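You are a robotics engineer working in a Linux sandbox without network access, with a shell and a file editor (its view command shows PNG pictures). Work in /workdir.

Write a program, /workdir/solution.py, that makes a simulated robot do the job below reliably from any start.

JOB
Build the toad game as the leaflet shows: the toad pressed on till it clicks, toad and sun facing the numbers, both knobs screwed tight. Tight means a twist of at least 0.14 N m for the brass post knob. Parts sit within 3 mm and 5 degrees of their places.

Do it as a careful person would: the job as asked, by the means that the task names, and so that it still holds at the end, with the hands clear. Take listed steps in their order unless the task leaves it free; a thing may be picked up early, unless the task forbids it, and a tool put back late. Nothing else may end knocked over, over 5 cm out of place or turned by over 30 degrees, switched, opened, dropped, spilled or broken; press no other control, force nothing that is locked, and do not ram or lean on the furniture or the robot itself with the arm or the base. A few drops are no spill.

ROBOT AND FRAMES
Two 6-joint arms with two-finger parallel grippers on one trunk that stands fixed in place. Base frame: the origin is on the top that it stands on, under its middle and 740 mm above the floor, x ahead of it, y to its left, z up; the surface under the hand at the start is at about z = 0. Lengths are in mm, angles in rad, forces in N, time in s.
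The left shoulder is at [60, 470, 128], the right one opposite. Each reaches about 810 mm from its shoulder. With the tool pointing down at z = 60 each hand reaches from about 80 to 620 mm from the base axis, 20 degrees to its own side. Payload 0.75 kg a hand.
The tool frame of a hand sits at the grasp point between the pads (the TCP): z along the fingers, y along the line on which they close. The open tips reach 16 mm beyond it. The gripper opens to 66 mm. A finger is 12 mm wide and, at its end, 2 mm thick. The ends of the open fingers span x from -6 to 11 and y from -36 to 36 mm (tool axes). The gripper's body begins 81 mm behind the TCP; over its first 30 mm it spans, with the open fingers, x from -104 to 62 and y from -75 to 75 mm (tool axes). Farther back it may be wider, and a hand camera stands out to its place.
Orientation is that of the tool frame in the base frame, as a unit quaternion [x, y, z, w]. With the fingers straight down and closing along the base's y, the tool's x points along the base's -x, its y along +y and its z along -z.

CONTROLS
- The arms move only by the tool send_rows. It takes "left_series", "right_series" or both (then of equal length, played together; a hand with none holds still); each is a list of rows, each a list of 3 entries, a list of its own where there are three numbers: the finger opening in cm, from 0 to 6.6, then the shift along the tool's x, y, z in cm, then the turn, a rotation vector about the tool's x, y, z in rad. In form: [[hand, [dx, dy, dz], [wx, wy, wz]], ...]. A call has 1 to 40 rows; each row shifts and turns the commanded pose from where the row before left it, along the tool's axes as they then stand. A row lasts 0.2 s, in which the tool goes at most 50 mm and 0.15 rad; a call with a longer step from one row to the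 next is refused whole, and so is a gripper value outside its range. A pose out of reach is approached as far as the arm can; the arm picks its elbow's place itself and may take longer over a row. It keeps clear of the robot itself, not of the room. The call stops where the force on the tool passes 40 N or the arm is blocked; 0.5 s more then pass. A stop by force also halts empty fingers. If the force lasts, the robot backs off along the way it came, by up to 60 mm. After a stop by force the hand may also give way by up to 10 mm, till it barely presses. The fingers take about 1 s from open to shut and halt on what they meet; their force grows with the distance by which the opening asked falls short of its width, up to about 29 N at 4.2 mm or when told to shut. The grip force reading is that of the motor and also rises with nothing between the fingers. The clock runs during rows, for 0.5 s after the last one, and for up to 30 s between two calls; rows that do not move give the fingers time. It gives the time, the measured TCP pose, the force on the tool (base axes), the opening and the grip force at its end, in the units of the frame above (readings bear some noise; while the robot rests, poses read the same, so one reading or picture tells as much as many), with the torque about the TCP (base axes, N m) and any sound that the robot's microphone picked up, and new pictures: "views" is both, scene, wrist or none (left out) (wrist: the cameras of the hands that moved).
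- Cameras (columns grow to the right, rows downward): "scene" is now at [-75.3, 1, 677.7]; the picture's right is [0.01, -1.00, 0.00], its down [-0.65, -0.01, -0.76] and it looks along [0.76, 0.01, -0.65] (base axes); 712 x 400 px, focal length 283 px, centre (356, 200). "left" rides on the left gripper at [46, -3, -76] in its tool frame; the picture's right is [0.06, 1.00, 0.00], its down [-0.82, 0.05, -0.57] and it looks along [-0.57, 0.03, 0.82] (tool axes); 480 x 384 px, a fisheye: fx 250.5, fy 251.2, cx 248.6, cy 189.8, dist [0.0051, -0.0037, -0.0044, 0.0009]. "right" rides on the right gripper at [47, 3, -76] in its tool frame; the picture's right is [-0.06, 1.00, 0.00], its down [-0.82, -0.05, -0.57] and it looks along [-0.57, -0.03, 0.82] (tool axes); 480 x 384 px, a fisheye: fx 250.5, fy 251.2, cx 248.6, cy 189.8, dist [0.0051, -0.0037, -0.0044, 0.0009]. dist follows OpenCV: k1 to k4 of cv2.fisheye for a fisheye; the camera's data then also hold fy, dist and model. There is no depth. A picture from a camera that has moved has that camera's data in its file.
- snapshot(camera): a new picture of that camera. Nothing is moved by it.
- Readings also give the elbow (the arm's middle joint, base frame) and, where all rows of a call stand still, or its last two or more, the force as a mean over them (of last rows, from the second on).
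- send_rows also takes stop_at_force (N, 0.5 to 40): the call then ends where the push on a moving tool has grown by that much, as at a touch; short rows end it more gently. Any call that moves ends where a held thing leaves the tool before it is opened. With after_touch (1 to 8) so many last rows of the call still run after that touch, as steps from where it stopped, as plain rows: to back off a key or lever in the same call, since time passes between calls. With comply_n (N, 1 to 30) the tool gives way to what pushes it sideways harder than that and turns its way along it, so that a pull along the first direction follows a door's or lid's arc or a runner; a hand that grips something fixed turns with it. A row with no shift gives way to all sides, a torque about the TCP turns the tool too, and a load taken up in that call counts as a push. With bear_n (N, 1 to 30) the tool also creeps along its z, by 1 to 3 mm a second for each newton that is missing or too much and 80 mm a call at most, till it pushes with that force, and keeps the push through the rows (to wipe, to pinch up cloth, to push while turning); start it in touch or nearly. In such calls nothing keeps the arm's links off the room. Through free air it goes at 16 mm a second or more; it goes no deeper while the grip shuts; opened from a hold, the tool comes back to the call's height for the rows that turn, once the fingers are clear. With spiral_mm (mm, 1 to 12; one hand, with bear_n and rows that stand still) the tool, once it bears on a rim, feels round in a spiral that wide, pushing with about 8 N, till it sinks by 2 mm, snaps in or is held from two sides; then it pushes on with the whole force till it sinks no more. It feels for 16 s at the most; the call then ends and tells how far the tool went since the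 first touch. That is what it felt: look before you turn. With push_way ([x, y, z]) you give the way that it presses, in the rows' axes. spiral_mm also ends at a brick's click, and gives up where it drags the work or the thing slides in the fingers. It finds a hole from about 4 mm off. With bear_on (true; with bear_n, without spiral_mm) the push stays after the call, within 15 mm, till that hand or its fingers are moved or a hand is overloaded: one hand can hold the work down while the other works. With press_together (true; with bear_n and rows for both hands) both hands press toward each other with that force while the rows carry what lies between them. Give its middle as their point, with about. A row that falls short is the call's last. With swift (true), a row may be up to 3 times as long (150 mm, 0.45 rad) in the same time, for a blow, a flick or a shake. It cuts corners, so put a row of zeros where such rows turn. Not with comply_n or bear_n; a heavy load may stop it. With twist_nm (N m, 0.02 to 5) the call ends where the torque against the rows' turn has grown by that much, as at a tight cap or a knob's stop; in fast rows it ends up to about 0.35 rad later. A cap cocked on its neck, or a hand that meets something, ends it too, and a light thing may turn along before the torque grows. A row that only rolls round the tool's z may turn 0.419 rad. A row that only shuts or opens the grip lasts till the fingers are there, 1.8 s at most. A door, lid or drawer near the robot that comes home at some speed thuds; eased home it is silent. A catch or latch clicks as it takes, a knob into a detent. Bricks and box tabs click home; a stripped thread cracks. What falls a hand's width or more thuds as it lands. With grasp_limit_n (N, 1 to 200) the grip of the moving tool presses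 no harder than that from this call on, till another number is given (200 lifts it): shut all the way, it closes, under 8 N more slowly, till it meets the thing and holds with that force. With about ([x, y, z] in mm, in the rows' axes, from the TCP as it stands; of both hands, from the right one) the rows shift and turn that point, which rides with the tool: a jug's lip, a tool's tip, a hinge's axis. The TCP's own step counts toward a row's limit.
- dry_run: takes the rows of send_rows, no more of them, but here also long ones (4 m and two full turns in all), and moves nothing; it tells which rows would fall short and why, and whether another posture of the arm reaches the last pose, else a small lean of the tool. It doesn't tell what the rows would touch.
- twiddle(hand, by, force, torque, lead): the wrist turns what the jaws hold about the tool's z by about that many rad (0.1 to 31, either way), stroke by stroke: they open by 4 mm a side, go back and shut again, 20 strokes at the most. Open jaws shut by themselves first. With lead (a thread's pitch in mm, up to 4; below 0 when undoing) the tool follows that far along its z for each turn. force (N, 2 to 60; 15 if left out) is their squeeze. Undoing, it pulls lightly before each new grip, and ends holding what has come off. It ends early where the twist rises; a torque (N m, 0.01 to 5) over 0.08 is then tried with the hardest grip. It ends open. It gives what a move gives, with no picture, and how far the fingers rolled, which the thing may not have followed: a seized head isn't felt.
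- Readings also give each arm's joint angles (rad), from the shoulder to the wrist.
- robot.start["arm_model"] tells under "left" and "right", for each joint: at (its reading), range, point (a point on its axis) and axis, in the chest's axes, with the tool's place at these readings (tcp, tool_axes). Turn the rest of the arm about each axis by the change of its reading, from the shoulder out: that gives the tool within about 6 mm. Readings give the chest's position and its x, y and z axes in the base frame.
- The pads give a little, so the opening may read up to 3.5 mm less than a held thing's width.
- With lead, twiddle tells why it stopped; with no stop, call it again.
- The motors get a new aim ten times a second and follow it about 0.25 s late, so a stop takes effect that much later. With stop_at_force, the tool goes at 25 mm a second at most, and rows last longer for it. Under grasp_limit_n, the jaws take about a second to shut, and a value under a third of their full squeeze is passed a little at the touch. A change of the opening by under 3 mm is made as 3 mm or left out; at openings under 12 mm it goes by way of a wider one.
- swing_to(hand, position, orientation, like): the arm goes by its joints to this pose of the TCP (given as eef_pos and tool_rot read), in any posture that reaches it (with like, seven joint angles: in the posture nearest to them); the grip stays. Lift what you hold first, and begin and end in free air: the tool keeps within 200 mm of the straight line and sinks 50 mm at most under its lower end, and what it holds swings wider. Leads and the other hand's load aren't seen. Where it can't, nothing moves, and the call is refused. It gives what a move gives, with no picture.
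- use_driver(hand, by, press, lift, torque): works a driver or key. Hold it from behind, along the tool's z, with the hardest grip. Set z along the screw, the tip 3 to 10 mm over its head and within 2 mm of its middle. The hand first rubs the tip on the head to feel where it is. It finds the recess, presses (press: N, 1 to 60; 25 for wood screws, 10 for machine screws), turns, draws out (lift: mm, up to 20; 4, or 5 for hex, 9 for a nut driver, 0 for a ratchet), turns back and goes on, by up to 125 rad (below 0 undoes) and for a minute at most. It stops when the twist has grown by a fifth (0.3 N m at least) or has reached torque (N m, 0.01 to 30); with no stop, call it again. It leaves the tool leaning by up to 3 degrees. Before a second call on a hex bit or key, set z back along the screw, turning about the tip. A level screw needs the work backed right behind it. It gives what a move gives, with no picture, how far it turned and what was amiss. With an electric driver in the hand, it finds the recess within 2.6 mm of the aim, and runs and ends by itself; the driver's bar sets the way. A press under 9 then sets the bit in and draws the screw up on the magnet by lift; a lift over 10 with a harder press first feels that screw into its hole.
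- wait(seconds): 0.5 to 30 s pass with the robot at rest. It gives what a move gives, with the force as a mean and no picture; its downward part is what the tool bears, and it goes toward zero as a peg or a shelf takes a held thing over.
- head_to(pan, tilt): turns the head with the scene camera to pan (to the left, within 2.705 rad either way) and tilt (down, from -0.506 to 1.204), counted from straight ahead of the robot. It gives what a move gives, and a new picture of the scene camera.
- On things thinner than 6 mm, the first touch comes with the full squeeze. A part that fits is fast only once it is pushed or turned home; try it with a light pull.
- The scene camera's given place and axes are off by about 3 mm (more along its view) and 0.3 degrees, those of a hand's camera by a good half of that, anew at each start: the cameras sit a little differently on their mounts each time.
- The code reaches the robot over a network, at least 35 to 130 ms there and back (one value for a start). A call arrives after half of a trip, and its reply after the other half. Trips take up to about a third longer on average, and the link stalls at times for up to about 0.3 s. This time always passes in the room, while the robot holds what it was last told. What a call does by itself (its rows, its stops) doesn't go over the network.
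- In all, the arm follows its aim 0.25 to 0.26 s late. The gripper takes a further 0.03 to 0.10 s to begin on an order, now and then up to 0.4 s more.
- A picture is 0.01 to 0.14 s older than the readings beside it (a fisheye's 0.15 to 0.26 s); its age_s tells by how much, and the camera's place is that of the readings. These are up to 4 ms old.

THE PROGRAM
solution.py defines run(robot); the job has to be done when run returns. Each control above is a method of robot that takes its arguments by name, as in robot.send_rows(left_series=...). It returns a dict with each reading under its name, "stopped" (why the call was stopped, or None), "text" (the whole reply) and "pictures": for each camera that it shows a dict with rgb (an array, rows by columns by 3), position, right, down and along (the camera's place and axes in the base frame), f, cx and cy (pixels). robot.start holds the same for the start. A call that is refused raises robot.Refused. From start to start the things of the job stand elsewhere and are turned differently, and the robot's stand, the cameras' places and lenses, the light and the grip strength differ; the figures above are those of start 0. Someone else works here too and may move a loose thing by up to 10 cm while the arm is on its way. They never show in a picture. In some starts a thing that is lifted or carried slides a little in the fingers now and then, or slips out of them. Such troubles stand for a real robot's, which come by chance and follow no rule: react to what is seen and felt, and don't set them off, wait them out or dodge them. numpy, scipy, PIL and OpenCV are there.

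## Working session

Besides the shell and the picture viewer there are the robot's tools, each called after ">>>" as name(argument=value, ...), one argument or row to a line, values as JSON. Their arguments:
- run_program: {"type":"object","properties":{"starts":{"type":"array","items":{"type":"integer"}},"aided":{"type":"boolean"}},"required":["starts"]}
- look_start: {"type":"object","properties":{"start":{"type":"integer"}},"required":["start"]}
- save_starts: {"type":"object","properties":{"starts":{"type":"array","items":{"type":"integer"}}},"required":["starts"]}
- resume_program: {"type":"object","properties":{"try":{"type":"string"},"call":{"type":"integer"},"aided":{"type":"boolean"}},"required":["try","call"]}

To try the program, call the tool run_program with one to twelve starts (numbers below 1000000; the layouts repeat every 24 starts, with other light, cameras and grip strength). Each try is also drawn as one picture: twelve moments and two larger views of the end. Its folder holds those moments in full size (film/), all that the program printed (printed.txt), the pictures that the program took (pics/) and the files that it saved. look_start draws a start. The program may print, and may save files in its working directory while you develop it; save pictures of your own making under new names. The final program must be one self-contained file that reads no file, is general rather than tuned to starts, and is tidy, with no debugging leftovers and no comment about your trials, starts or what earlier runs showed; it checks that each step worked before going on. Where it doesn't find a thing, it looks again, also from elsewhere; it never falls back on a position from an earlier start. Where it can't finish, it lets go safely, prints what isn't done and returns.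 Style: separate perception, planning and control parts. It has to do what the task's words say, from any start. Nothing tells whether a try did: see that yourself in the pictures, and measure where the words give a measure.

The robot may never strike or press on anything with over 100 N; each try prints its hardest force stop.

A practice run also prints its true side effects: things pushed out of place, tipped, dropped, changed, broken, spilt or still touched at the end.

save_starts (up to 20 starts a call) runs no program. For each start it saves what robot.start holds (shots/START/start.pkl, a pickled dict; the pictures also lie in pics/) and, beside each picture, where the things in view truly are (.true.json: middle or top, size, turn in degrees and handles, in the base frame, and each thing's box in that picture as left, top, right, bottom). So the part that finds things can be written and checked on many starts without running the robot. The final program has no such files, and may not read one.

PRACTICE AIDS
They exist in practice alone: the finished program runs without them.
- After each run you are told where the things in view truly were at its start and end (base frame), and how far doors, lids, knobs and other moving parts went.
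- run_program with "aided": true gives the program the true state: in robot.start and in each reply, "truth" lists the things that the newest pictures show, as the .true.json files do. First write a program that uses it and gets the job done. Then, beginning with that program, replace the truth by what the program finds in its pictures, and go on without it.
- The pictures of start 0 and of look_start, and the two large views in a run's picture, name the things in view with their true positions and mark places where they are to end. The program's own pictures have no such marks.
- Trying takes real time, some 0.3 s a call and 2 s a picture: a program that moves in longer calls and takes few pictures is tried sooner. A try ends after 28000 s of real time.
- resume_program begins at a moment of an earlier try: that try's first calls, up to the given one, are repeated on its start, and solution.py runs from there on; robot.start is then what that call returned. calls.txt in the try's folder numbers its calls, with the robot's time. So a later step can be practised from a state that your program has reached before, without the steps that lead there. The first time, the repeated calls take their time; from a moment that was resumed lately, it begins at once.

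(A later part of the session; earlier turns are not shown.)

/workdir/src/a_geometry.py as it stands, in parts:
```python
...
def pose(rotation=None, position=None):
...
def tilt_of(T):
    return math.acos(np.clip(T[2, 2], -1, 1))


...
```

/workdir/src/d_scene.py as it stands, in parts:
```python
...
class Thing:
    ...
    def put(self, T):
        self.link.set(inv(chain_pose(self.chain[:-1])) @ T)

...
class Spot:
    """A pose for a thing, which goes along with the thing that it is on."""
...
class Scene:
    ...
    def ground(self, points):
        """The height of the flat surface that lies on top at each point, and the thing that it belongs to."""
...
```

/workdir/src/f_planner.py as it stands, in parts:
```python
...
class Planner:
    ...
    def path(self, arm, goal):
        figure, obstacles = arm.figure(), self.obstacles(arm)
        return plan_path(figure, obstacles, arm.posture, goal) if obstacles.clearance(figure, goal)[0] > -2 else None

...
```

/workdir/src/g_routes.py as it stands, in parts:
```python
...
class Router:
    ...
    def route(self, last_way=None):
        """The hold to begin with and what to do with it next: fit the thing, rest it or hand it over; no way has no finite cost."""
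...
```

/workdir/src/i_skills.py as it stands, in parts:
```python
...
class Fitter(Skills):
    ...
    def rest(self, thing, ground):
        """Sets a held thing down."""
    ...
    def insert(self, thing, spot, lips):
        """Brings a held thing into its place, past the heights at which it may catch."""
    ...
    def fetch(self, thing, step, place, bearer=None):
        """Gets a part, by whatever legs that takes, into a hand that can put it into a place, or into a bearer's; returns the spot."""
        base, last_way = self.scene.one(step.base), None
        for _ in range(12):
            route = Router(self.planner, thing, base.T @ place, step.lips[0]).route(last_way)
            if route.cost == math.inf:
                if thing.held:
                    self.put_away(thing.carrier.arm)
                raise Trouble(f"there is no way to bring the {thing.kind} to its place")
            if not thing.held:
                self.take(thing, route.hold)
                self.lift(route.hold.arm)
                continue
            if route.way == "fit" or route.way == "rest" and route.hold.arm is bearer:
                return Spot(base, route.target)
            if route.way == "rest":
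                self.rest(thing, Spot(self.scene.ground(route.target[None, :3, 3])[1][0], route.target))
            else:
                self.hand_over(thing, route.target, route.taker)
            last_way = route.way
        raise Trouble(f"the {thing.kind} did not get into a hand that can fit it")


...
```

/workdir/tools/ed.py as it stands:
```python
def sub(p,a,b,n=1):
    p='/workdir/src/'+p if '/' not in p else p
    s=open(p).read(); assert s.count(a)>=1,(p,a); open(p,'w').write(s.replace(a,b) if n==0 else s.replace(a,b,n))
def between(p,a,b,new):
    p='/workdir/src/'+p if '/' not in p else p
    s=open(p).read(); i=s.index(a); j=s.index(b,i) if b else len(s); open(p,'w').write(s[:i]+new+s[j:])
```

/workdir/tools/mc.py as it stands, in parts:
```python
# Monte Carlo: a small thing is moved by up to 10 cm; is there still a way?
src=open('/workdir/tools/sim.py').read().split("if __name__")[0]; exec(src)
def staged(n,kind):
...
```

View /workdir/view/a.png

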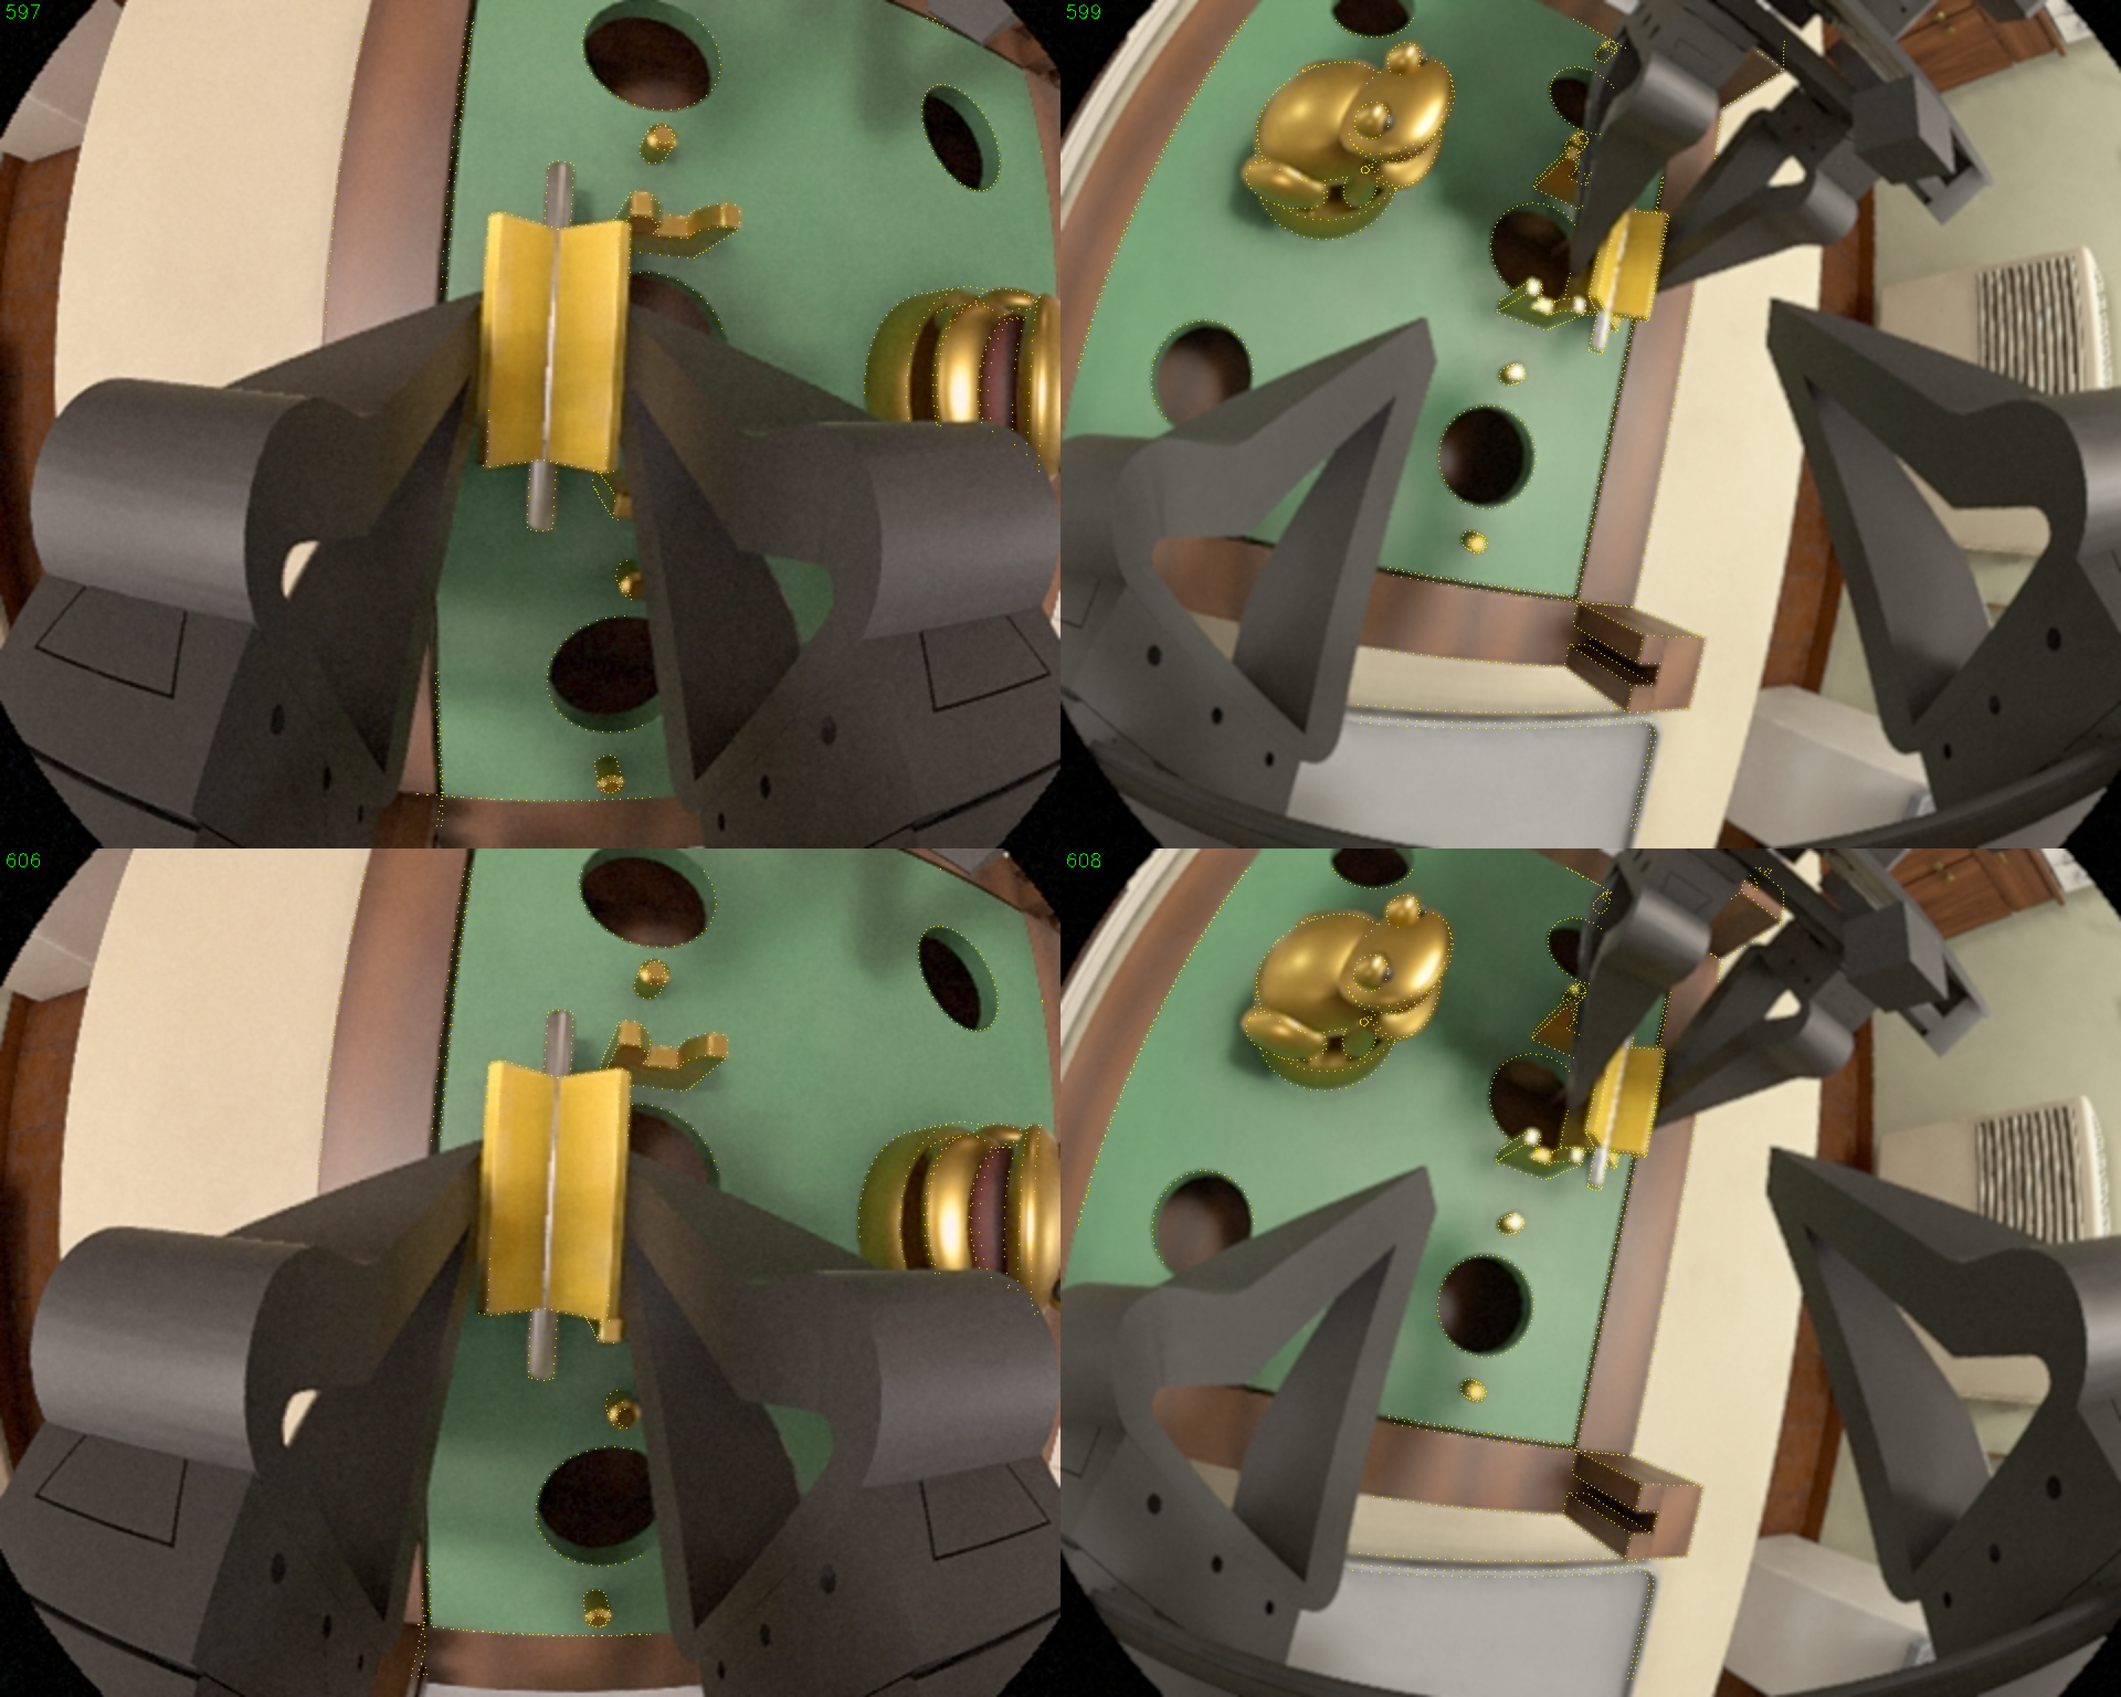

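```bash
cd /workdir; cat src/d_scene.py
```

```text
# How far a fit may move a thing: mm along and degrees about its own axes.
FLAT = ((30, 30, 0.02), (0.01, 0.01, 15))
SETTLED = ((2.5, 2.5, 0.02), (0.01, 0.01, 1.5))
STEADY = ((1.2, 1.2, 0.02), (0.01, 0.01, 0.45))
SEATED = ((0.5, 0.5, 0.15), (0.15, 0.15, 0.25))
THREADED = ((0.15, 0.15, 1.5), 0.02)
RESTING, LEANING, FAST = (4.0, 5.0), (2.5, 2.0), (0.02, 0.02)
FURNITURE = ("cabinet", "board tray", "deck tray")
SMALL = ("toad", "wheel", "bridge", "knob")
# Ranges of x and y: the table, and where each small thing is looked for first.
TABLE = np.array([(120.0, 760.0), (-600.0, 600.0)])
HAUNTS = {"bridge": ((500, 740), (130, 520)), **dict.fromkeys(("toad", "wheel", "knob"), ((420, 720), (-550, -110)))}


@functools.cache
def lies_of(kind, fallen):
    """The poses in which a thing may lie on a spot: upright, or in any way."""
    shape = SHAPES[kind]
    stances = turns(EX, 15, -90, 90) if kind in RACKS else np.eye(4) if kind == "deck" else shape.stances()
    stances = stances if fallen or kind == "bridge" else np.eye(4)
    yaws = np.eye(4) if kind == "knob" and not fallen else turns(EZ, 10 if kind in SMALL else 5)
    return combos(slide(EZ, (0, DECK_REST_Z - TRAY_Z) if kind == "deck" else 0), shape.laid(combos(yaws, stances)))


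class Grip:
    """What carries a held thing: the pads of a hand, between which it may slide and turn a little; a board only in their plane."""

    def __init__(self, arm):
        self.arm, self.link, self.width = arm, Link(shift(*PAD)), arm.opening
        self.play = ((2.5, 0.5, 2.5), (1.2, 4.0, 1.2))

    def square_up(self, thing):
        """Lays a board that is pinched by its faces flat against the pads."""
        T = shift(*-PAD) @ thing.in_hand
        if thing.kind in RACKS and abs(T[1, 1]) > 0.9:
            T = pose(rotation(np.cross(T[:3, 1] * np.sign(T[1, 1]), EY))) @ T
            self.link.set(shift(*PAD))
            thing.link.set(moved(T, -T[1, 3] * EY))
            self.play = ((2.5, 0.8, 2.5), (0.3, 4.0, 0.3))

    def renew(self):
        """From now on the thing may sit otherwise in the fingers than earlier views show it."""
        self.link = copy.copy(self.link)

    @property
    def chain(self):
        return self.arm.chain + [self.link]

    @property
    def free(self):
        return {self.link: self.play, **self.arm.free}


class Thing:
    """A thing of the job; its link leads from what carries it: the base, another thing or a grip."""

    def __init__(self, kind, T=np.eye(4), carrier=None):
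        self.kind, self.shape = kind, SHAPES[kind]
        self.link, self.carrier, self.failed_grasps = Link(T), carrier, []
        self.looseness = STEADY if kind == "cabinet" else SETTLED

    @property
    def chain(self):
        return ([] if self.carrier is None else self.carrier.chain) + [self.link]

    @property
    def T(self):
        return chain_pose(self.chain)

    @property
    def middle(self):
        return apply(self.T, self.shape.centre)

    @property
    def free(self):
        return {self.link: self.looseness, **({} if self.carrier is None else self.carrier.free)}

    @property
    def held(self):
        return isinstance(self.carrier, Grip)

    @property
    def in_hand(self):
        """The pose of a held thing in the tool's frame."""
        return self.carrier.link.T @ self.link.T

    def as_now(self):
        """The thing as a picture shows it: if it is held, a twin that stays behind when the arm moves on."""
        if not self.held:
            return self
        twin = copy.copy(self)
        twin.carrier = copy.copy(self.carrier)
        twin.carrier.arm = copy.copy(self.carrier.arm)
        return twin

    def put(self, T):
        self.link.set(inv(chain_pose(self.chain[:-1])) @ T)

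    def pass_to(self, carrier, looseness):
        T, self.carrier, self.looseness = self.T, carrier, looseness
        self.put(T)

    def pin(self, spot):
        """Takes the thing as built in on a spot."""
        self.carrier, self.looseness = spot.base, SEATED
        self.put(spot.T)
        self.link.pinned = True


class Spot:
    """A pose for a thing, which goes along with the thing that it is on."""

    def __init__(self, base, T):
        self.base, self.place = base, T if base is None else inv(base.T) @ T

    @property
    def T(self):
        return self.place if self.base is None else self.base.T @ self.place

    def tool(self, thing, height, aside=np.zeros(3)):
        """The tool's pose that has a held thing at a height over this pose."""
        return self.T @ shift(*aside + height * EZ) @ inv(thing.in_hand)

    def misses(self, thing):
        """Where a thing's marks are, counted from where they should be."""
        marks = thing.shape.marks
        return min((apply(inv(self.T) @ thing.T @ S, marks) - marks for S in thing.shape.symmetries), key=norm)

    def seats(self, thing):
        """Whether a thing sits here; the toad and a knob do so before they are made fast."""
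        return bool(np.all(np.abs(self.misses(thing)) < {"knob": (6, 6, 12), "toad": (3.5, 3.5, 4.5)}.get(thing.kind, (3.5, 3.5, 3))))


def grid_poses(xs, ys, step):
    return combos(slide(EX, span(*xs, step)), slide(EY, span(*ys, step)))


class Scene:
    """What is known of the things on the table."""

    def __init__(self):
        self.things = []

    def all(self, *kinds):
        return [thing for thing in self.things if thing.kind in kinds]

    def one(self, kind):
        return self.all(kind)[0]

    def forget(self, thing):
        """Takes a thing as lost; its pose stays that at which it was last."""
        thing.pass_to(None, RESTING)
        self.things = [other for other in self.things if other is not thing]

    def balance(self, view):
        """Takes the colour of the bare table as the picture's white, if enough of it shows."""
        points = grid_poses((100, 690), (-560, 560), 16)[:, :3, 3] + 0.5 * EZ
        colours = lookup(view.picture.rgb, view.pixels(points[view.in_sight(points)])).astype(float) + 2
        red, blue = np.log(colours[:, 0] / colours[:, 1]), np.log(colours[:, 2] / colours[:, 1])
        colours = colours[(np.abs(red - 0.11) < 0.14) & (np.abs(blue + 0.22) < 0.14) & (colours[:, 1] > 80)]
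        if len(colours) >= 25:
            view.picture.white = np.median(colours / colours[:, 1:2], axis=0) * np.percentile(colours[:, 1], 60)

    @staticmethod
    def evidence(views, thing):
        """How well the views bear out a thing's pose: the shares of its edges and of its colours."""
        matches = [EdgeMatch(view, thing) for view in views]
        for match in matches:
            match.seek(2)
        shares, areas = np.transpose([view.colour_share(thing) for view in views])
        plain = thing.kind in ("leaflet", "board tray", "deck tray")
        bore = np.sign(sum(view.bore_shows(thing) for view in views)) if thing.kind == "knob" else 0
        return support(matches), 1.0 if plain else shares @ areas / (areas.sum() + 5) * (1 + 0.7 * bore)

    def locate(self, thing, views, poses, looseness=FLAT, keep=4, least_shown=0.0, **options):
        """Puts a thing at the best of many poses (base frame) at which enough of it shows; returns the evidence for it."""
        for view in views:
            view.items = view.others(thing) + [thing.as_now()]
        trials = []
        for T in best_poses(views, thing, poses, keep, **options):
            thing.put(T)
            fit([(view, thing) for view in views], {thing.link: looseness}, COARSE_FIT[1:])
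            thing.link.accept(looseness)
            shown = not least_shown or any(view.share_shown(thing) > least_shown for view in views)
            trials.append((self.evidence(views, thing) if shown else (0, 0), thing.link.home))
        evidence, T = max(trials, key=lambda trial: trial[0][0] + 0.6 * trial[0][1])
        thing.link.set(T)
        return evidence

    def find_in_hand(self, thing, views):
        """Finds a thing that may have slid or turned in the fingers: a little, by much, or also out of their plane."""
        start = thing.link.T
        trials = [(self.evidence(views, thing)[0] + 0.08, start)]
        for mm, deg, step, twist in ((12, 30, 3, 0), (30, 90, 3, 0), (9, 30, 6, 42))[:2 + (thing.kind in SMALL)]:
            spins = turns(EZ, 7 * deg / 30, -deg, deg) if thing.kind == "toad" and not twist else np.eye(4)
            slides = combos(slide(EX, span(-mm, mm, 3)), slide(EZ, span(-mm, mm, 3)), turns(EY, step, -deg, deg),
                            turns(EX, 7, -twist, twist), turns(EZ, 14, -twist, twist))
            edges, _ = self.locate(thing, views, combos(chain_pose(thing.carrier.chain), slides, start, spins), (1.5, 2.0))
            trials.append((edges, thing.link.T))
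            if max(trial[0] for trial in trials) > 0.66:
                break
        best = max(trials, key=lambda trial: trial[0])[1]
        thing.link.set(best)
        if best is not start:
            thing.carrier.square_up(thing)

    def find_close_by(self, thing, views):
        """Finds a small thing that may lie a little otherwise than thought."""
        centre = thing.shape.centre
        poses = combos(grid_poses((-15, 15), (-15, 15), 3), thing.T, shift(*centre), turns(EZ, 6, -18, 18), shift(*-centre))
        self.locate(thing, views, poses, RESTING)
        self.set_down(thing)

    def find_near(self, thing, view):
        """Finds a large thing again that may have been moved: a little, or else by much; returns whether it was found."""
        start = thing.T
        for mm, deg, step in ((30, 15, 6), (130, 70, 8)):
            if self.locate(thing, [view], combos(start, grid_poses((-mm, mm), (-mm, mm), step), turns(EZ, step / 2, -deg, deg)))[0] > 0.55:
                return True
        thing.put(start)
        return False

    def ground(self, points):
        """The height of the flat surface that lies on top at each point, and the thing that it belongs to."""
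        heights, owners = np.zeros(len(points)), np.full(len(points), None)
        for thing in self.all(*FURNITURE, "deck"):
            local, slab = apply(inv(thing.T), points), thing.shape.solids[0].corners
            top = thing.T[2, 3] + slab[:, 2].max()
            over = np.all(np.abs(local[:, :2]) < slab[:, :2].max(0), axis=1) & (heights < top) & (not thing.held)
            heights[over], owners[over] = top, thing
        return heights, owners

    def spots(self, xs, ys, step):
        """Points of the ground within a rectangle on which nothing known stands, and the leaflet does not lie."""
        points = grid_poses(xs, ys, step)[:, :3, 3]
        points[:, 2] = self.ground(points)[0]
        for thing in self.things:
            height, room = (0, 18) if thing.kind == "leaflet" else (9, 2)
            points = points[thing.shape.depth(apply(inv(thing.T), points + height * EZ)) > room]
        return points

    def perches(self, thing):
        """Poses off the ground in which a lost thing may be: about where it was last, or in or on its places."""
        step, centre = next(step for step in STEPS if step.kind == thing.kind), thing.shape.centre
        seeds = np.vstack([thing.T[None], combos(self.one(step.base).T, step.places, slide(EZ, span(0, step.lips[0], 4)))])
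        return combos(grid_poses((-12, 12), (-12, 12), 6), seeds, shift(*centre), turns(EX, 8, -24, 24), turns(EY, 6, -18, 18),
                      turns(EZ, 6, -12, 12), shift(*-centre))

    def search(self, thing, views, spots, fallen):
        """Looks for a thing at many spots, in each way that it may lie; if it is found, it joins the scene."""
        colour = collections.Counter(thing.shape.skin_colour).most_common(1)[0][0]
        middles, hints, last = spots + min(thing.shape.centre[2], 12) * EZ, np.zeros(len(spots)), thing.T
        for view in views:
            near = cv2.dilate(view.picture.colour_map(colour), np.ones((25, 25) if thing.kind == "bridge" else (7, 7), np.uint8))
            hints += lookup(near, view.pixels(middles)) * view.in_sight(middles)
        lies = lies_of(thing.kind, fallen)
        spots = spots[np.argsort(-hints)[:min(np.sum(hints > 0.4), 600000 // len(lies))]]
        searches = [(combos([pose(position=spot) for spot in spots], lies), dict(keep=20, cell=60))][:len(spots)]
        trials = []
        for poses, options in searches + ([(self.perches(thing), dict(keep=8))] if fallen else []):
            edges, colours = self.locate(thing, views, poses, RESTING, least_shown=0.45, **options)
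            trials += [(edges + 0.6 * colours, thing.T)] if edges > 0.62 and colours > 0.45 else []
        thing.put(max(trials, key=lambda trial: trial[0])[1] if trials else last)
        if trials:
            self.set_down(thing)
            self.things.append(thing)
        for view in views:
            view.items = view.others(thing) + ([thing] if trials else [])
        return bool(trials)

    def set_down(self, thing):
        """Lets a thing rest on what lies under it: quite flat, if it nearly is."""
        thing.put(min(thing.T @ thing.shape.symmetries, key=tilt_of))
        heights, owners = self.ground(thing.middle[None])
        level = tilt_of(thing.T) < 3 * DEG and abs(thing.T[2, 3] - heights[0]) < 2.5
        if level:
            thing.put(flat(*thing.T[:2, 3], yaw_of(thing.T), heights[0]))
        thing.pass_to(owners[0], SETTLED if level else LEANING)

    def find_large_things(self, view):
        """Finds the cabinet, the deck, the trays and the leaflet in a view of the whole table."""
        def find(kind, *factors):
            thing = Thing(kind)
            edges, colours = self.locate(thing, [view], combos(*factors), keep=6)
            if edges < 0.55 or colours < 0.35:
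                raise Trouble(f"the {kind} was not found")
            self.things.append(thing)
            return thing

        self.things = []
        find("cabinet", grid_poses((380, 640), (-160, 160), 9), turns(EZ, 5))
        deck = find("deck", grid_poses((360, 600), (-450, -150), 8), turns(EZ, 5), shift(z=DECK_REST_Z))
        tray = find("deck tray", deck.T, grid_poses((-12, 12), (-68, -32), 4), turns(EZ, 2, -6, 6), shift(z=-DECK_REST_Z))
        deck.pass_to(tray, SETTLED)
        find("leaflet", grid_poses((130, 260), (-220, 220), 7), turns(EZ, 3, 60, 120))
        tray = find("full board tray", grid_poses((420, 600), (180, 440), 7), turns(EZ, 4, 40, 140))
        tray.kind, tray.shape = "board tray", SHAPES["board tray"]
        boards = [Thing(kind, shift(0, y, TRAY_Z), tray) for kind, ys in RACKS.items() for y in ys]
        self.things += boards
        view.items += boards

    @staticmethod
    def orient(view, landmark, link, reach_deg):
        """Turns a link of the view's camera, which may be off by some degrees, till a landmark fits."""
        camera, start, trials = view.T, link.T, []
        pan, roll = span(-reach_deg, reach_deg, 0.6) * DEG, span(-reach_deg, reach_deg, 1.5) * DEG
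        poses = combos(camera, turn(EX, pan), turn(EY, pan), turn(EZ, roll), inv(camera) @ landmark.T)
        before = chain_pose(view.chain[:view.chain.index(link)])
        for T in best_poses([view], landmark, poses, keep=4, blur=2.2):
            link.T = inv(before) @ landmark.T @ inv(T) @ before @ start
            trials.append((support(fit([(view, landmark)], {link: (15, reach_deg)}, COARSE_FIT)), link.T))
            link.T = start
        quality, link.T = max(trials, key=lambda trial: trial[0])
        return quality

    def align(self, view, link):
        """Shifts a link of the view's camera, which may be off by a centimetre, till the thing that shows most fits, with all on it."""
        groups, extents = collections.defaultdict(list), collections.Counter()
        for _, thing in self.sightings([view]):
            if not thing.held:
                groups[thing.chain[0]].append((view, thing))
                extents[thing.chain[0]] += view.edges(thing)[1].sum()
        if max(extents.values(), default=0) < 600:
            return
        offsets, trials = [*7 * np.eye(3), *-7 * np.eye(3), *itertools.product((4.5, -4.5), repeat=3)], []
        for link.T in [link.T, np.eye(4), *(shift(*offset) for offset in offsets)]:
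            trials.append((support(fit(groups[max(extents, key=extents.get)], view.free, COARSE_FIT)) + 0.04 * (not trials), link.T))
            if trials[-1][0] > 0.83:
                break
        link.T = max(trials, key=lambda trial: trial[0])[1]

    def sightings(self, views, reach=520):
        """The pairs of a view and a thing that lies near enough before its camera."""
        pairs = []
        for view in views:
            for thing in (item for item in view.items if isinstance(item, Thing) and item.kind != "leaflet"):
                local = apply(inv(view.T), thing.middle)
                near = view.picture.lens is None or norm(local) < min(reach, 12 * thing.shape.radius)
                if near and local[2] > -thing.shape.radius:
                    pairs.append((view, thing))
        return pairs

    def refine(self, views, spreads=FINE_FIT, loose=()):
        """Fits the cameras and the things in sight to the views; `loose` frees more links, or frees them more."""
        sightings, free = self.sightings(views), {}
        for owner in [*views, *(thing for _, thing in sightings)]:
            free.update(owner.free)
        matches = fit(sightings, {**free, **dict(loose)}, spreads)
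        for _, thing in sightings:
            for link, looseness in thing.free.items():
                link.accept(looseness)
        return matches
```

```bash
cd /workdir; cat src/g_routes.py
```

```text
Grasp = collections.namedtuple("Grasp", "pose width gape cost")
Hold = collections.namedtuple("Hold", "arm grasp cost")
Route = collections.namedtuple("Route", "cost hold way target taker", defaults=[None])


def pinches(places, yaws_deg, tilts_deg):
    """Tool poses that pinch from above at places: the line of closing is y turned by a yaw, and the hand leans about it."""
    return combos(places, turn(EZ, np.multiply(yaws_deg, DEG)), turn(EY, math.pi + np.multiply(tilts_deg, DEG)), shift(*-PAD))


def board_pinches(shape):
    """Pinches on a board's faces, along its upper and lower edge, and across it for when it lies flat."""
    yaws = (0, 180)[:3 - len(shape.symmetries)]
    reach = shape.high[0] - 17
    for x in np.linspace(-reach, reach, 9):
        top = 200 - shape.hit(np.array([x, 0, 200.0]), -EZ[None])[0]
        yield pinches(shift(x, 0, top - 12), yaws, span(-75, 75, 15)), 6.0, 20.0, abs(x) / 80
        yield pinches(shift(x, 0, 12), yaws, span(90, 270, 30)), 6.0, 20.0, abs(x) / 80 + 1
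        if top < 56 and abs(x) < 1 or top < 41:
            for face in SIGNS:
                lying = shift(x, 4.5 * face, top / 2) @ turn(EX, -face * math.pi / 2)
                yield pinches(lying, yaws, (0, 20, -20)), top, 16.0, abs(x) / 40 + 2


def part_pinches(kind):
    """Families of pinches on a thing: poses, width, spare opening, cost."""
    if kind == "deck":
        for z, cost in ((17.2, 0), (19, 1.5)):
            yield pinches(shift(0, 30, z), (0, 180), span(-30, 30, 7.5)), 14.0, 18.0, cost
    elif kind == "toad":
        for z, cost in ((11.5, 0), (14, 0.3)):
            for skew in (0, 12, -12, 24, -24):
                yield pinches(shift(z=z), (90 + skew, 270 + skew), span(-40, 40, 10)), 45.2, 20.0, cost + abs(skew) / 8
        for skew in (0, 20, -20, 40, -40, 55, -55):
            yield pinches(shift(z=12.5), (90 + skew, 270 + skew), span(-60, 60, 15)), 45.2, 20.0, 2.5 + abs(skew) / 12
        for place, width, cost in (((0, 7, 22.5), 45.6, 4), ((0, -15, 47), 31.2, 8)):
            yield pinches(shift(*place), (90, 270), span(-60, 60, 15)), width, 18.0, cost
    elif kind == "wheel":
        for z, roll, cost in ((11, 0, 0), (13, 0, 0.5), (15, 0, 1.5), (14, 12, 2.5), (14, -12, 2.5)):
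            yield pinches(shift(z=z) @ turn(EX, roll * DEG), 0, span(-40, 40, 10)), 21.6, 18.0, cost
        yield pinches(shift(z=WHEEL_HUB_Z) @ turn(EX, math.pi / 4) @ shift(z=11), (0, 180), span(-20, 20, 10)), 2.8, 13.0, 2
        yield pinches(combos(shift(28.5, 0, WHEEL_HUB_Z), turns(EX, 15, -45, 30), shift(z=2)), (0, 180), span(-60, 60, 20)), 4.4, 10.0, 5
    elif kind == "knob":
        for z, spare, cost in ((9.5, 16, 0), (11.5, 16, 0.5), (13.5, 9, 3), (15, 9, 6)):
            yield pinches(shift(z=z), 0, span(-50, 50, 10)) @ shift(PAD[0]), 25.4, spare, cost
        yield pinches(shift(z=5), 0, span(60, 300, 30)), 25.4, 16.0, 2
        yield pinches(shift(z=9.3) @ turn(EX, math.pi / 2), (0, 180), (0, 30, -30)), 18.7, 16.0, 3
    elif kind == "bridge":
        yield pinches(shift(z=33), 0, span(-50, 50, 10)), 11.8, 18.0, 0
        for roll in (15, -15, 28, -28, 40, -40):
            yield pinches(shift(z=33) @ turn(EX, roll * DEG), 0, span(-30, 30, 15)), 12.0, 18.0, (roll / 15) ** 2
        for side, back in itertools.product(SIGNS, (2.5, 5.5)):
            foot = shift(26 * side, 0, 6.4)
            yield combos(foot, turns(EY, 20), pinches(shift(z=back), 0, 0)), 14.7, 16.0, 1.5 + back / 5
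            yield combos(foot, turns(EZ, 45, -45, 45), turns(EX, 15, -150, 150), pinches(shift(z=back), 90, 0)), 14.7, 14.0, 1.5 + back / 5
    else:
        yield from board_pinches(SHAPES[kind])


@functools.cache
def grasps_of(kind):
    """The ways to take a thing, but for its symmetries, in which the open hand gets to it untouched."""
    grasps, shape = [], SHAPES[kind]
    for poses, width, spare, cost in part_pinches(kind):
        gape = min(width + spare, OPEN)
        balls = np.vstack([BODY_BALLS, finger_balls(width + (8 if kind == "toad" else 3))])
        for T in poses:
            if min(np.min(shape.depth(apply(T @ shift(z=-back), balls[:, :3])) - balls[:, 3]) for back in (0, 10, 20)) > -0.5:
                grasps.append(Grasp(T, width, gape, cost))
    return grasps


def strain(postures):
    """How awkward postures are: near the joints' ends, or stretched out."""
    room = np.minimum(postures - JOINT_LOW, JOINT_HIGH - postures)
    return np.sum(np.exp(-room / 0.12), axis=-1) + 3 * np.exp(-room[..., 2] / 0.25)


def awkwardness(kind, grasp):
    """How ill a grasp suits the fitting of an upright thing."""
    lever, lean = norm(apply(grasp.pose, PAD)[:2]), math.acos(np.clip(-grasp.pose[2, 2], -1, 1))
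    if kind == "knob":
        return 0.0 if lean < 7 * DEG and norm(apply(grasp.pose, PAD * EZ)[:2]) < 3 else math.inf
    return lever / 12 * (kind != "deck") + (lean / (25 * DEG)) ** 2


def hindrance(kind, grasp):
    """How ill a grasp suits a further leg; it is worst if a small thing cannot be set down with it."""
    tips = finger_balls(grasp.gape)
    grounded = np.min(apply(grasp.pose, tips[:, :3])[:, 2] - tips[:, 3]) < 0.6 or grasp.pose[2, 2] > -0.4
    return 4 * (1 + grasp.pose[2, 2]) + 12 * (grounded and kind in SMALL)


class Router:
    """Finds the cheapest way of a thing to its goal: in one hand, by way of a resting place, or from hand to hand."""
    REST_COST, HANDOVER_COST, DETOUR_COST = 7.0, 7.0, 14.0

    def __init__(self, planner, thing, goal, depth):
        self.planner, self.thing, self.goal, self.depth = planner, thing, goal, depth
        self.arms, self.obstacles = planner.arms, planner.obstacles(without=[thing])
        self.grasps = list(grasps_of(thing.kind))
        if thing.held:
            width = thing.carrier.width
            self.grasps.append(Grasp(inv(thing.in_hand), width, min(width + 14, OPEN), 0.0))
        self.poses = np.array([grasp.pose for grasp in self.grasps])
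        self.symmetries = np.array(thing.shape.symmetries)
        self.takes = np.array([grasp.cost for grasp in self.grasps], float)
        for failed in thing.failed_grasps:
            unlike = np.linalg.norm((self.symmetries[:, None] @ self.poses - failed) * (20, 20, 20, 1), axis=(2, 3)).min(0)
            self.takes += 5 * np.exp(-(unlike / 8) ** 2)
        self.retakes = np.where(np.arange(len(self.grasps)) < len(grasps_of(thing.kind)), self.takes, np.inf)

    def holds(self, T, rise, checked=True):
        """For the thing at a pose, by arm and grasp: what it costs to be there, and which symmetry does best."""
        tools = combos(T, self.symmetries, self.poses)
        gapes = np.tile([grasp.gape for grasp in self.grasps], len(self.symmetries))
        margins = np.tile(np.where(self.retakes < np.inf, 1.0, -GRAZE), len(self.symmetries))
        costs = np.full((2, len(tools)), np.inf)
        down = np.flatnonzero(tools[:, 2, 2] < -0.4)
        stages = np.array([tools[down], tools[down] @ shift(z=-BACK_OFF), moved(tools[down], rise * EZ)])
        for arm, cost in zip(self.arms, costs):
            postures = arm.linkage.joints(stages)
            sound = np.abs(postures - postures[0]).max(axis=(0, 2)) < 0.8
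            cost[down[sound]] = strain(postures[:, sound]).max(0) + 2 * (1 + tools[down[sound], 2, 2])
            for gape in set(gapes[down[sound]]) if checked else ():
                figure, mine = Figure(arm.linkage, gape), sound & (gapes[down] == gape)
                gaps = self.obstacles.gaps(figure.centres(postures[0, mine]), figure.radii)
                tips = figure.radii < 2.6
                gap = np.minimum(gaps[:, tips].min(1) + 0.5, gaps[:, ~tips].min(1))
                free = gap > margins[down[mine]]
                gap[free] = np.minimum(gap[free], self.obstacles.clearance(figure, postures[1, mine][free]) - 2)
                cost[down[mine]] += np.where(gap > margins[down[mine]], 5 * np.exp(-gap.clip(0) / 2.5), np.inf)
        costs = costs.reshape(2, len(self.symmetries), -1)
        return costs.min(1), costs.argmin(1)

    def hold(self, a, g, symmetry=0, cost=0.0):
        grasp = self.grasps[g]
        return Hold(self.arms[a], grasp._replace(pose=self.symmetries[symmetry] @ grasp.pose), cost)

    def rests(self):
        """Upright poses on flat ground with room all round."""
        shape, xs, ys, cell, poses = self.thing.shape, (290, 660), (-400, 400), 2.5, []
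        if self.thing.kind not in SMALL:
            return []
        grid = grid_poses(xs, ys, cell)[:, :3, 3]
        grid[:, 2] = self.planner.scene.ground(grid)[0]
        heights = self.obstacles.floor(grid).reshape(len(span(*xs, cell)), -1)
        level = (ndimage.morphological_gradient(heights, 2) < 1) & (np.abs(heights - grid[:, 2].reshape(heights.shape)) < 1)
        distances = cell * ndimage.distance_transform_edt(np.pad(level, 1))[1:-1, 1:-1]
        for yaw in np.eye(4)[None] if self.thing.kind == "knob" else turns(EZ, 45, 0, 359 / min(len(shape.symmetries), 2)):
            outline = np.unique(np.round(apply(yaw, shape_balls(shape)[:, :3])[:, :2] / cell).astype(int), axis=0)
            room = np.min([np.roll(distances, -offset, (0, 1)) for offset in outline], axis=0).ravel()
            spots = grid[room > 4][np.argsort((np.abs(grid[:, 1]) + grid[:, 0] - 4 * np.minimum(room, 14))[room > 4])]
            while len(spots):
                poses.append(moved(yaw, spots[0]))
                spots = spots[np.linalg.norm(spots - spots[0], axis=1) > 10 + 0.12 * abs(spots[0, 1]) + 24 * (spots[0, 2] < 30)]
        return poses

    def by_rest(self, starts, ends):
        """By arm and grasp: the cost of going on by way of a resting place, and that place."""
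        def onward(T, checked):
            costs, symmetries = self.holds(T, LIFT, checked)
            return costs + self.REST_COST + np.min(costs + self.retakes + ends), symmetries

        best, places = np.full(ends.shape, np.inf), np.zeros((*ends.shape, 4, 4))
        hopes = [(np.min(starts + onward(T, False)[0]), T) for T in self.rests()]
        for hope, T in sorted(hopes, key=lambda pair: pair[0])[:60]:
            if hope >= np.min(starts + best):
                break
            costs, symmetries = onward(T, True)
            better = costs < best
            best[better], places[better] = costs[better], T @ self.symmetries[symmetries[better]]
        return best, places

    def apart(self, giver, taker):
        """Whether two hands can hold the thing together, and each can back off."""
        def balls(grasp):
            hand = np.vstack([BODY_BALLS, finger_balls(grasp.gape), finger_balls(grasp.width)])
            return apply(grasp.pose, hand[:, :3]), hand[:, 3], grasp.pose[:3, 2]

        (a, radii, way_a), (b, _, way_b) = balls(giver), balls(taker)
        needed = (radii + np.minimum(radii, 7))[:, None] + radii + np.minimum(radii, 7)
        return all(np.all(cdist(a - back_a * way_a, b - back_b * way_b) > needed) for back_a, back_b in ((0, 0), (25, 0), (0, 25)))

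    def meeting(self, giver, taker):
        """The cost and the pose at which the thing best passes from one hold to the other."""
        spins = np.array([pose(R) for R in Rotation.random(500, random_state=0).as_matrix()])
        spots = [shift(x, y, z) for x in (390, 470) for y in (-90, 0, 90) for z in (200, 270)]
        poses = combos(spots, np.vstack([turns(EZ, 10), spins]), shift(*-self.thing.shape.centre))
        costs, postures, figures = np.zeros(len(poses)), [], []
        for hold in (giver, taker):
            tools = poses @ hold.grasp.pose
            q = hold.arm.linkage.joints(np.array([tools, tools @ shift(z=-BACK_OFF)]))
            sound = np.abs(q[0] - q[1]).max(1) < 0.6
            costs += np.where(sound, strain(q).max(0) + 1.5 * (1 + tools[:, 2, 2]) + 0.4 * np.abs(q[0, :, 3]), np.inf)
            postures.append(q)
            figures.append(Figure(hold.arm.linkage, hold.grasp.gape, self.thing.shape, inv(hold.grasp.pose)))
        costs += poses[:, 2, 3] / 200
        for k in np.argsort(costs)[:40]:
            if costs[k] < np.inf and all(self.obstacles.clearance(figure, q[:, k]).min() > 25 for figure, q in zip(figures, postures)):
                a, b = (figure.centres(q[0, k])[:len(UPPER_BALLS) + len(FOREARM_BALLS)] for figure, q in zip(figures, postures))
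                if cdist(a, b).min() > 110:
                    return costs[k] / 2, poses[k]
        return np.inf, None

    def by_handover(self, starts, symmetries, ends):
        pairs = [(starts[a, i] + ends[1 - a, j], a, i, j) for a in (0, 1)
                 for i in np.flatnonzero(starts[a] < np.inf) for j in np.flatnonzero(ends[1 - a] < np.inf)]
        best, tried = Route(np.inf, None, None, None), 0
        for cost, a, i, j in sorted(pairs)[:6000]:
            if cost + self.HANDOVER_COST + 2 > best.cost or tried > 30:
                break
            giver = self.hold(a, i, symmetries[a, i])
            for taker in (self.hold(1 - a, j, k) for k in range(0, len(self.symmetries), len(self.symmetries) // 9 + 1)):
                if self.apart(giver.grasp, taker.grasp):
                    tried += 1
                    extra, T = self.meeting(giver, taker)
                    if cost + self.HANDOVER_COST + extra < best.cost:
                        best = Route(cost + self.HANDOVER_COST + extra, giver, "hand over", T, taker)
        return best

    def route(self, last_way=None):
        """The hold to begin with and what to do with it next: fit the thing, rest it or hand it over; no way has no finite cost."""
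        thing = self.thing
        if thing.held:
            starts, symmetries = np.full((2, len(self.grasps)), np.inf), np.zeros((2, len(self.grasps)), int)
            starts[self.arms.index(thing.carrier.arm), -1] = 0
        else:
            starts, symmetries = self.holds(thing.T, LIFT)
            starts += self.takes
        ends, turned = self.holds(self.goal, self.depth + 15)
        ends += [awkwardness(thing.kind, grasp) for grasp in self.grasps]

        def cheapest(way, costs, targets):
            a, g = np.unravel_index(np.argmin(starts + costs), costs.shape)
            return Route(starts[a, g] + costs[a, g], self.hold(a, g, symmetries[a, g]), way, targets[a, g])

        routes = [cheapest("fit", ends, self.goal @ self.symmetries[turned])]
        if routes[0].cost > starts.min() + ends.min() + self.REST_COST:
            onward = self.DETOUR_COST + np.array([hindrance(thing.kind, grasp) for grasp in self.grasps])
            detours = np.minimum(ends, onward + np.minimum(ends.min(1, keepdims=True), self.DETOUR_COST))
            routes.append(cheapest("rest", *self.by_rest(starts, detours)))
            again = np.minimum(ends, detours + 2 * self.DETOUR_COST * (last_way == "hand over"))
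            routes.append(self.by_handover(starts, symmetries, again + self.retakes))
        return min(routes, key=lambda route: route.cost)
```

```bash
cd /workdir; cp -r src /tmp/src_bak12; python3 - <<'E'
import sys; sys.path.insert(0,'/workdir/tools')
from ed import *
sub('d_scene.py','''    def pass_to(self, carrier, looseness):''','''    def stand_for(self, T):
        """Takes such a side of a symmetric thing for its top that a pose meant for it is upright; returns that pose."""
        S = min(self.shape.symmetries, key=lambda S: round(tilt_of(T @ S), 3))
        self.put(self.T @ S)
        return T @ S

    def pass_to(self, carrier, looseness):''')
sub('i_skills.py','''                return Spot(base, route.target)
            if route.way == "rest":
                self.rest(thing, Spot(self.scene.ground(route.target[None, :3, 3])[1][0], route.target))
''','''                return Spot(base, thing.stand_for(route.target))
            if route.way == "rest":
                T = thing.stand_for(route.target)
                self.rest(thing, Spot(self.scene.ground(T[None, :3, 3])[1][0], T))
''')
E
cat src/a_geometry.py | sed -n 1,140p; grep -n "Trouble\|CHECKP\|=====" runs/057_start231/log.txt | cut -c1-160 | head -80
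```

```text
import collections
import copy
import functools
import itertools
import math

import cv2
import numpy as np
from scipy import ndimage
from scipy.spatial import ConvexHull
from scipy.spatial.distance import cdist
from scipy.spatial.transform import Rotation


class Trouble(Exception):
    """Something did not work as planned."""


# =============================================================================
# GEOMETRY: poses are 4 x 4 matrices, lengths are mm, angles rad
# =============================================================================
DEG = math.pi / 180
EX, EY, EZ = np.eye(3)


def unit(v):
    v = np.asarray(v, float)
    return v / np.maximum(np.linalg.norm(v, axis=-1, keepdims=True), 1e-12)


def norm(v):
    return float(np.linalg.norm(v))


def wrap(angle, period=2 * math.pi):
    return (angle + period / 2) % period - period / 2


def pose(rotation=None, position=None):
    T = np.eye(4)
    if rotation is not None:
        T[:3, :3] = rotation
    if position is not None:
        T[:3, 3] = position
    return T


def shift(x=0.0, y=0.0, z=0.0):
    return pose(position=(x, y, z))


def rotation(vector):
    return cv2.Rodrigues(np.asarray(vector, float).reshape(3, 1))[0]


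def rotvec(R):
    return Rotation.from_matrix(R[:3, :3]).as_rotvec()


def turn(axis, angle):
    """The pose that turns about a unit axis; a stack of them for a row of angles."""
    angle, cross = np.asarray(angle, float)[..., None, None], np.zeros((4, 4))
    cross[:3, :3] = np.cross(np.eye(3), axis)
    return np.eye(4) + np.sin(angle) * cross + (1 - np.cos(angle)) * (cross @ cross)


def slide(axis, distance):
    """The pose that shifts along an axis; a stack of them for a row of distances."""
    return np.eye(4) + np.asarray(distance, float)[..., None, None] * (pose(position=axis) - np.eye(4))


def combos(*factors):
    """All products of one pose from each factor, which is a pose or a stack of them."""
    poses = np.eye(4)[None]
    for factor in factors:
        poses = (poses[:, None] @ np.reshape(factor, (1, -1, 4, 4))).reshape(-1, 4, 4)
    return poses


def span(low, high, step):
    return np.arange(low, high + step / 100, step)


def turns(axis, step_deg, low_deg=0, high_deg=359):
    return turn(axis, span(low_deg, high_deg, step_deg) * DEG)


def flat(x, y, yaw, z=0.0):
    """An upright pose."""
    return shift(x, y, z) @ turn(EZ, yaw)


def inv(T):
    back = np.array(T, float)
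    back[..., :3, :3] = np.swapaxes(T[..., :3, :3], -1, -2)
    back[..., :3, 3:] = -back[..., :3, :3] @ T[..., :3, 3:]
    return back


def apply(T, points):
    """The points moved by a pose, or by each of a stack of poses."""
    return np.asarray(points, float) @ np.swapaxes(T[..., :3, :3], -1, -2) + (T[:, None, :3, 3] if T.ndim > 2 else T[:3, 3])


def moved(T, vector):
    """T shifted along the axes of the frame that it is given in."""
    return pose(position=vector) @ T


def yaw_of(T):
    return math.atan2(T[1, 0] - T[0, 1], T[0, 0] + T[1, 1])


def tilt_of(T):
    return math.acos(np.clip(T[2, 2], -1, 1))


def step_pose(step):
    """The pose of a small step: three shifts, then a rotation vector."""
    return pose(rotation(step[3:]), step[:3])


def step_between(A, B):
    """The step, in the axes of A, that leads from A to B."""
    D = inv(A) @ B
    return np.r_[D[:3, 3], rotvec(D)]


def blend(A, B, share):
    return A @ step_pose(step_between(A, B) * share)


def gap_between(A, B):
    step = step_between(A, B)
    return norm(step[:3]), norm(step[3:])


class Solid:
    """A convex body, given by its corners in the frame `place`, in which its bounding box is taken too."""

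1:[0 0 0] ===== g ()
2:[0 0 0] CHECKPOINT
26:[44 136 222] ===== set_cabinet ()
27:[44 136 222] CHECKPOINT
41:[109 239 387] ===== build_in divider
42:[109 239 387] CHECKPOINT
75:[194 325 517] ===== build_in divider
76:[194 325 517] CHECKPOINT
106:[281 437 688] ===== build_in deck
107:[281 437 688] CHECKPOINT
130:[349 517 826] ===== ferry knob
131:[349 517 826] CHECKPOINT
156:[409 632 1006] ===== build_in toad
157:[409 632 1006] CHECKPOINT
171:[438 679 1107] PRINT Trouble: the toad sits askew in the hand.
204:[525 821 1308] ===== build_in wheel
205:[525 821 1308] CHECKPOINT
239:[608 948 1523] ===== build_in bridge
240:[608 948 1523] CHECKPOINT
267:[656 1005 1634] ===== build_in bridge
268:[656 1005 1634] CHECKPOINT
296:[720 1082 1761] ===== build_in sun board
297:[720 1082 1761] CHECKPOINT
327:[803 1175 1902] ===== build_in side board
328:[803 1175 1902] CHECKPOINT
356:[860 1246 2035] ===== build_in side board
357:[860 1246 2035] CHECKPOINT
387:[942 1360 2225] ===== build_in knob
388:[942 1360 2225] CHECKPOINT
451:[1090 1599 2660] ===== build_in knob
452:[1090 1599 2660] CHECKPOINT
472:[1147 1677 2796] PRINT Trouble: the knob is not on its stud.
477:[1155 1692 2820] PRINT Trouble: there is no way to bring the knob to its place.
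480:[1156 1692 2826] PRINT Trouble: there is no way to bring the knob to its place.
483:[1157 1692 2829] PRINT Trouble: there is no way to bring the knob to its place.
486:[1158 1692 2831] PRINT Trouble: there is no way to bring the knob to its place.
489:[1159 1692 2833] PRINT Trouble: there is no way to bring the knob to its place.
491:[1159 1692 2833] ===== clear_hands ()
492:[1159 1692 2833] CHECKPOINT
```

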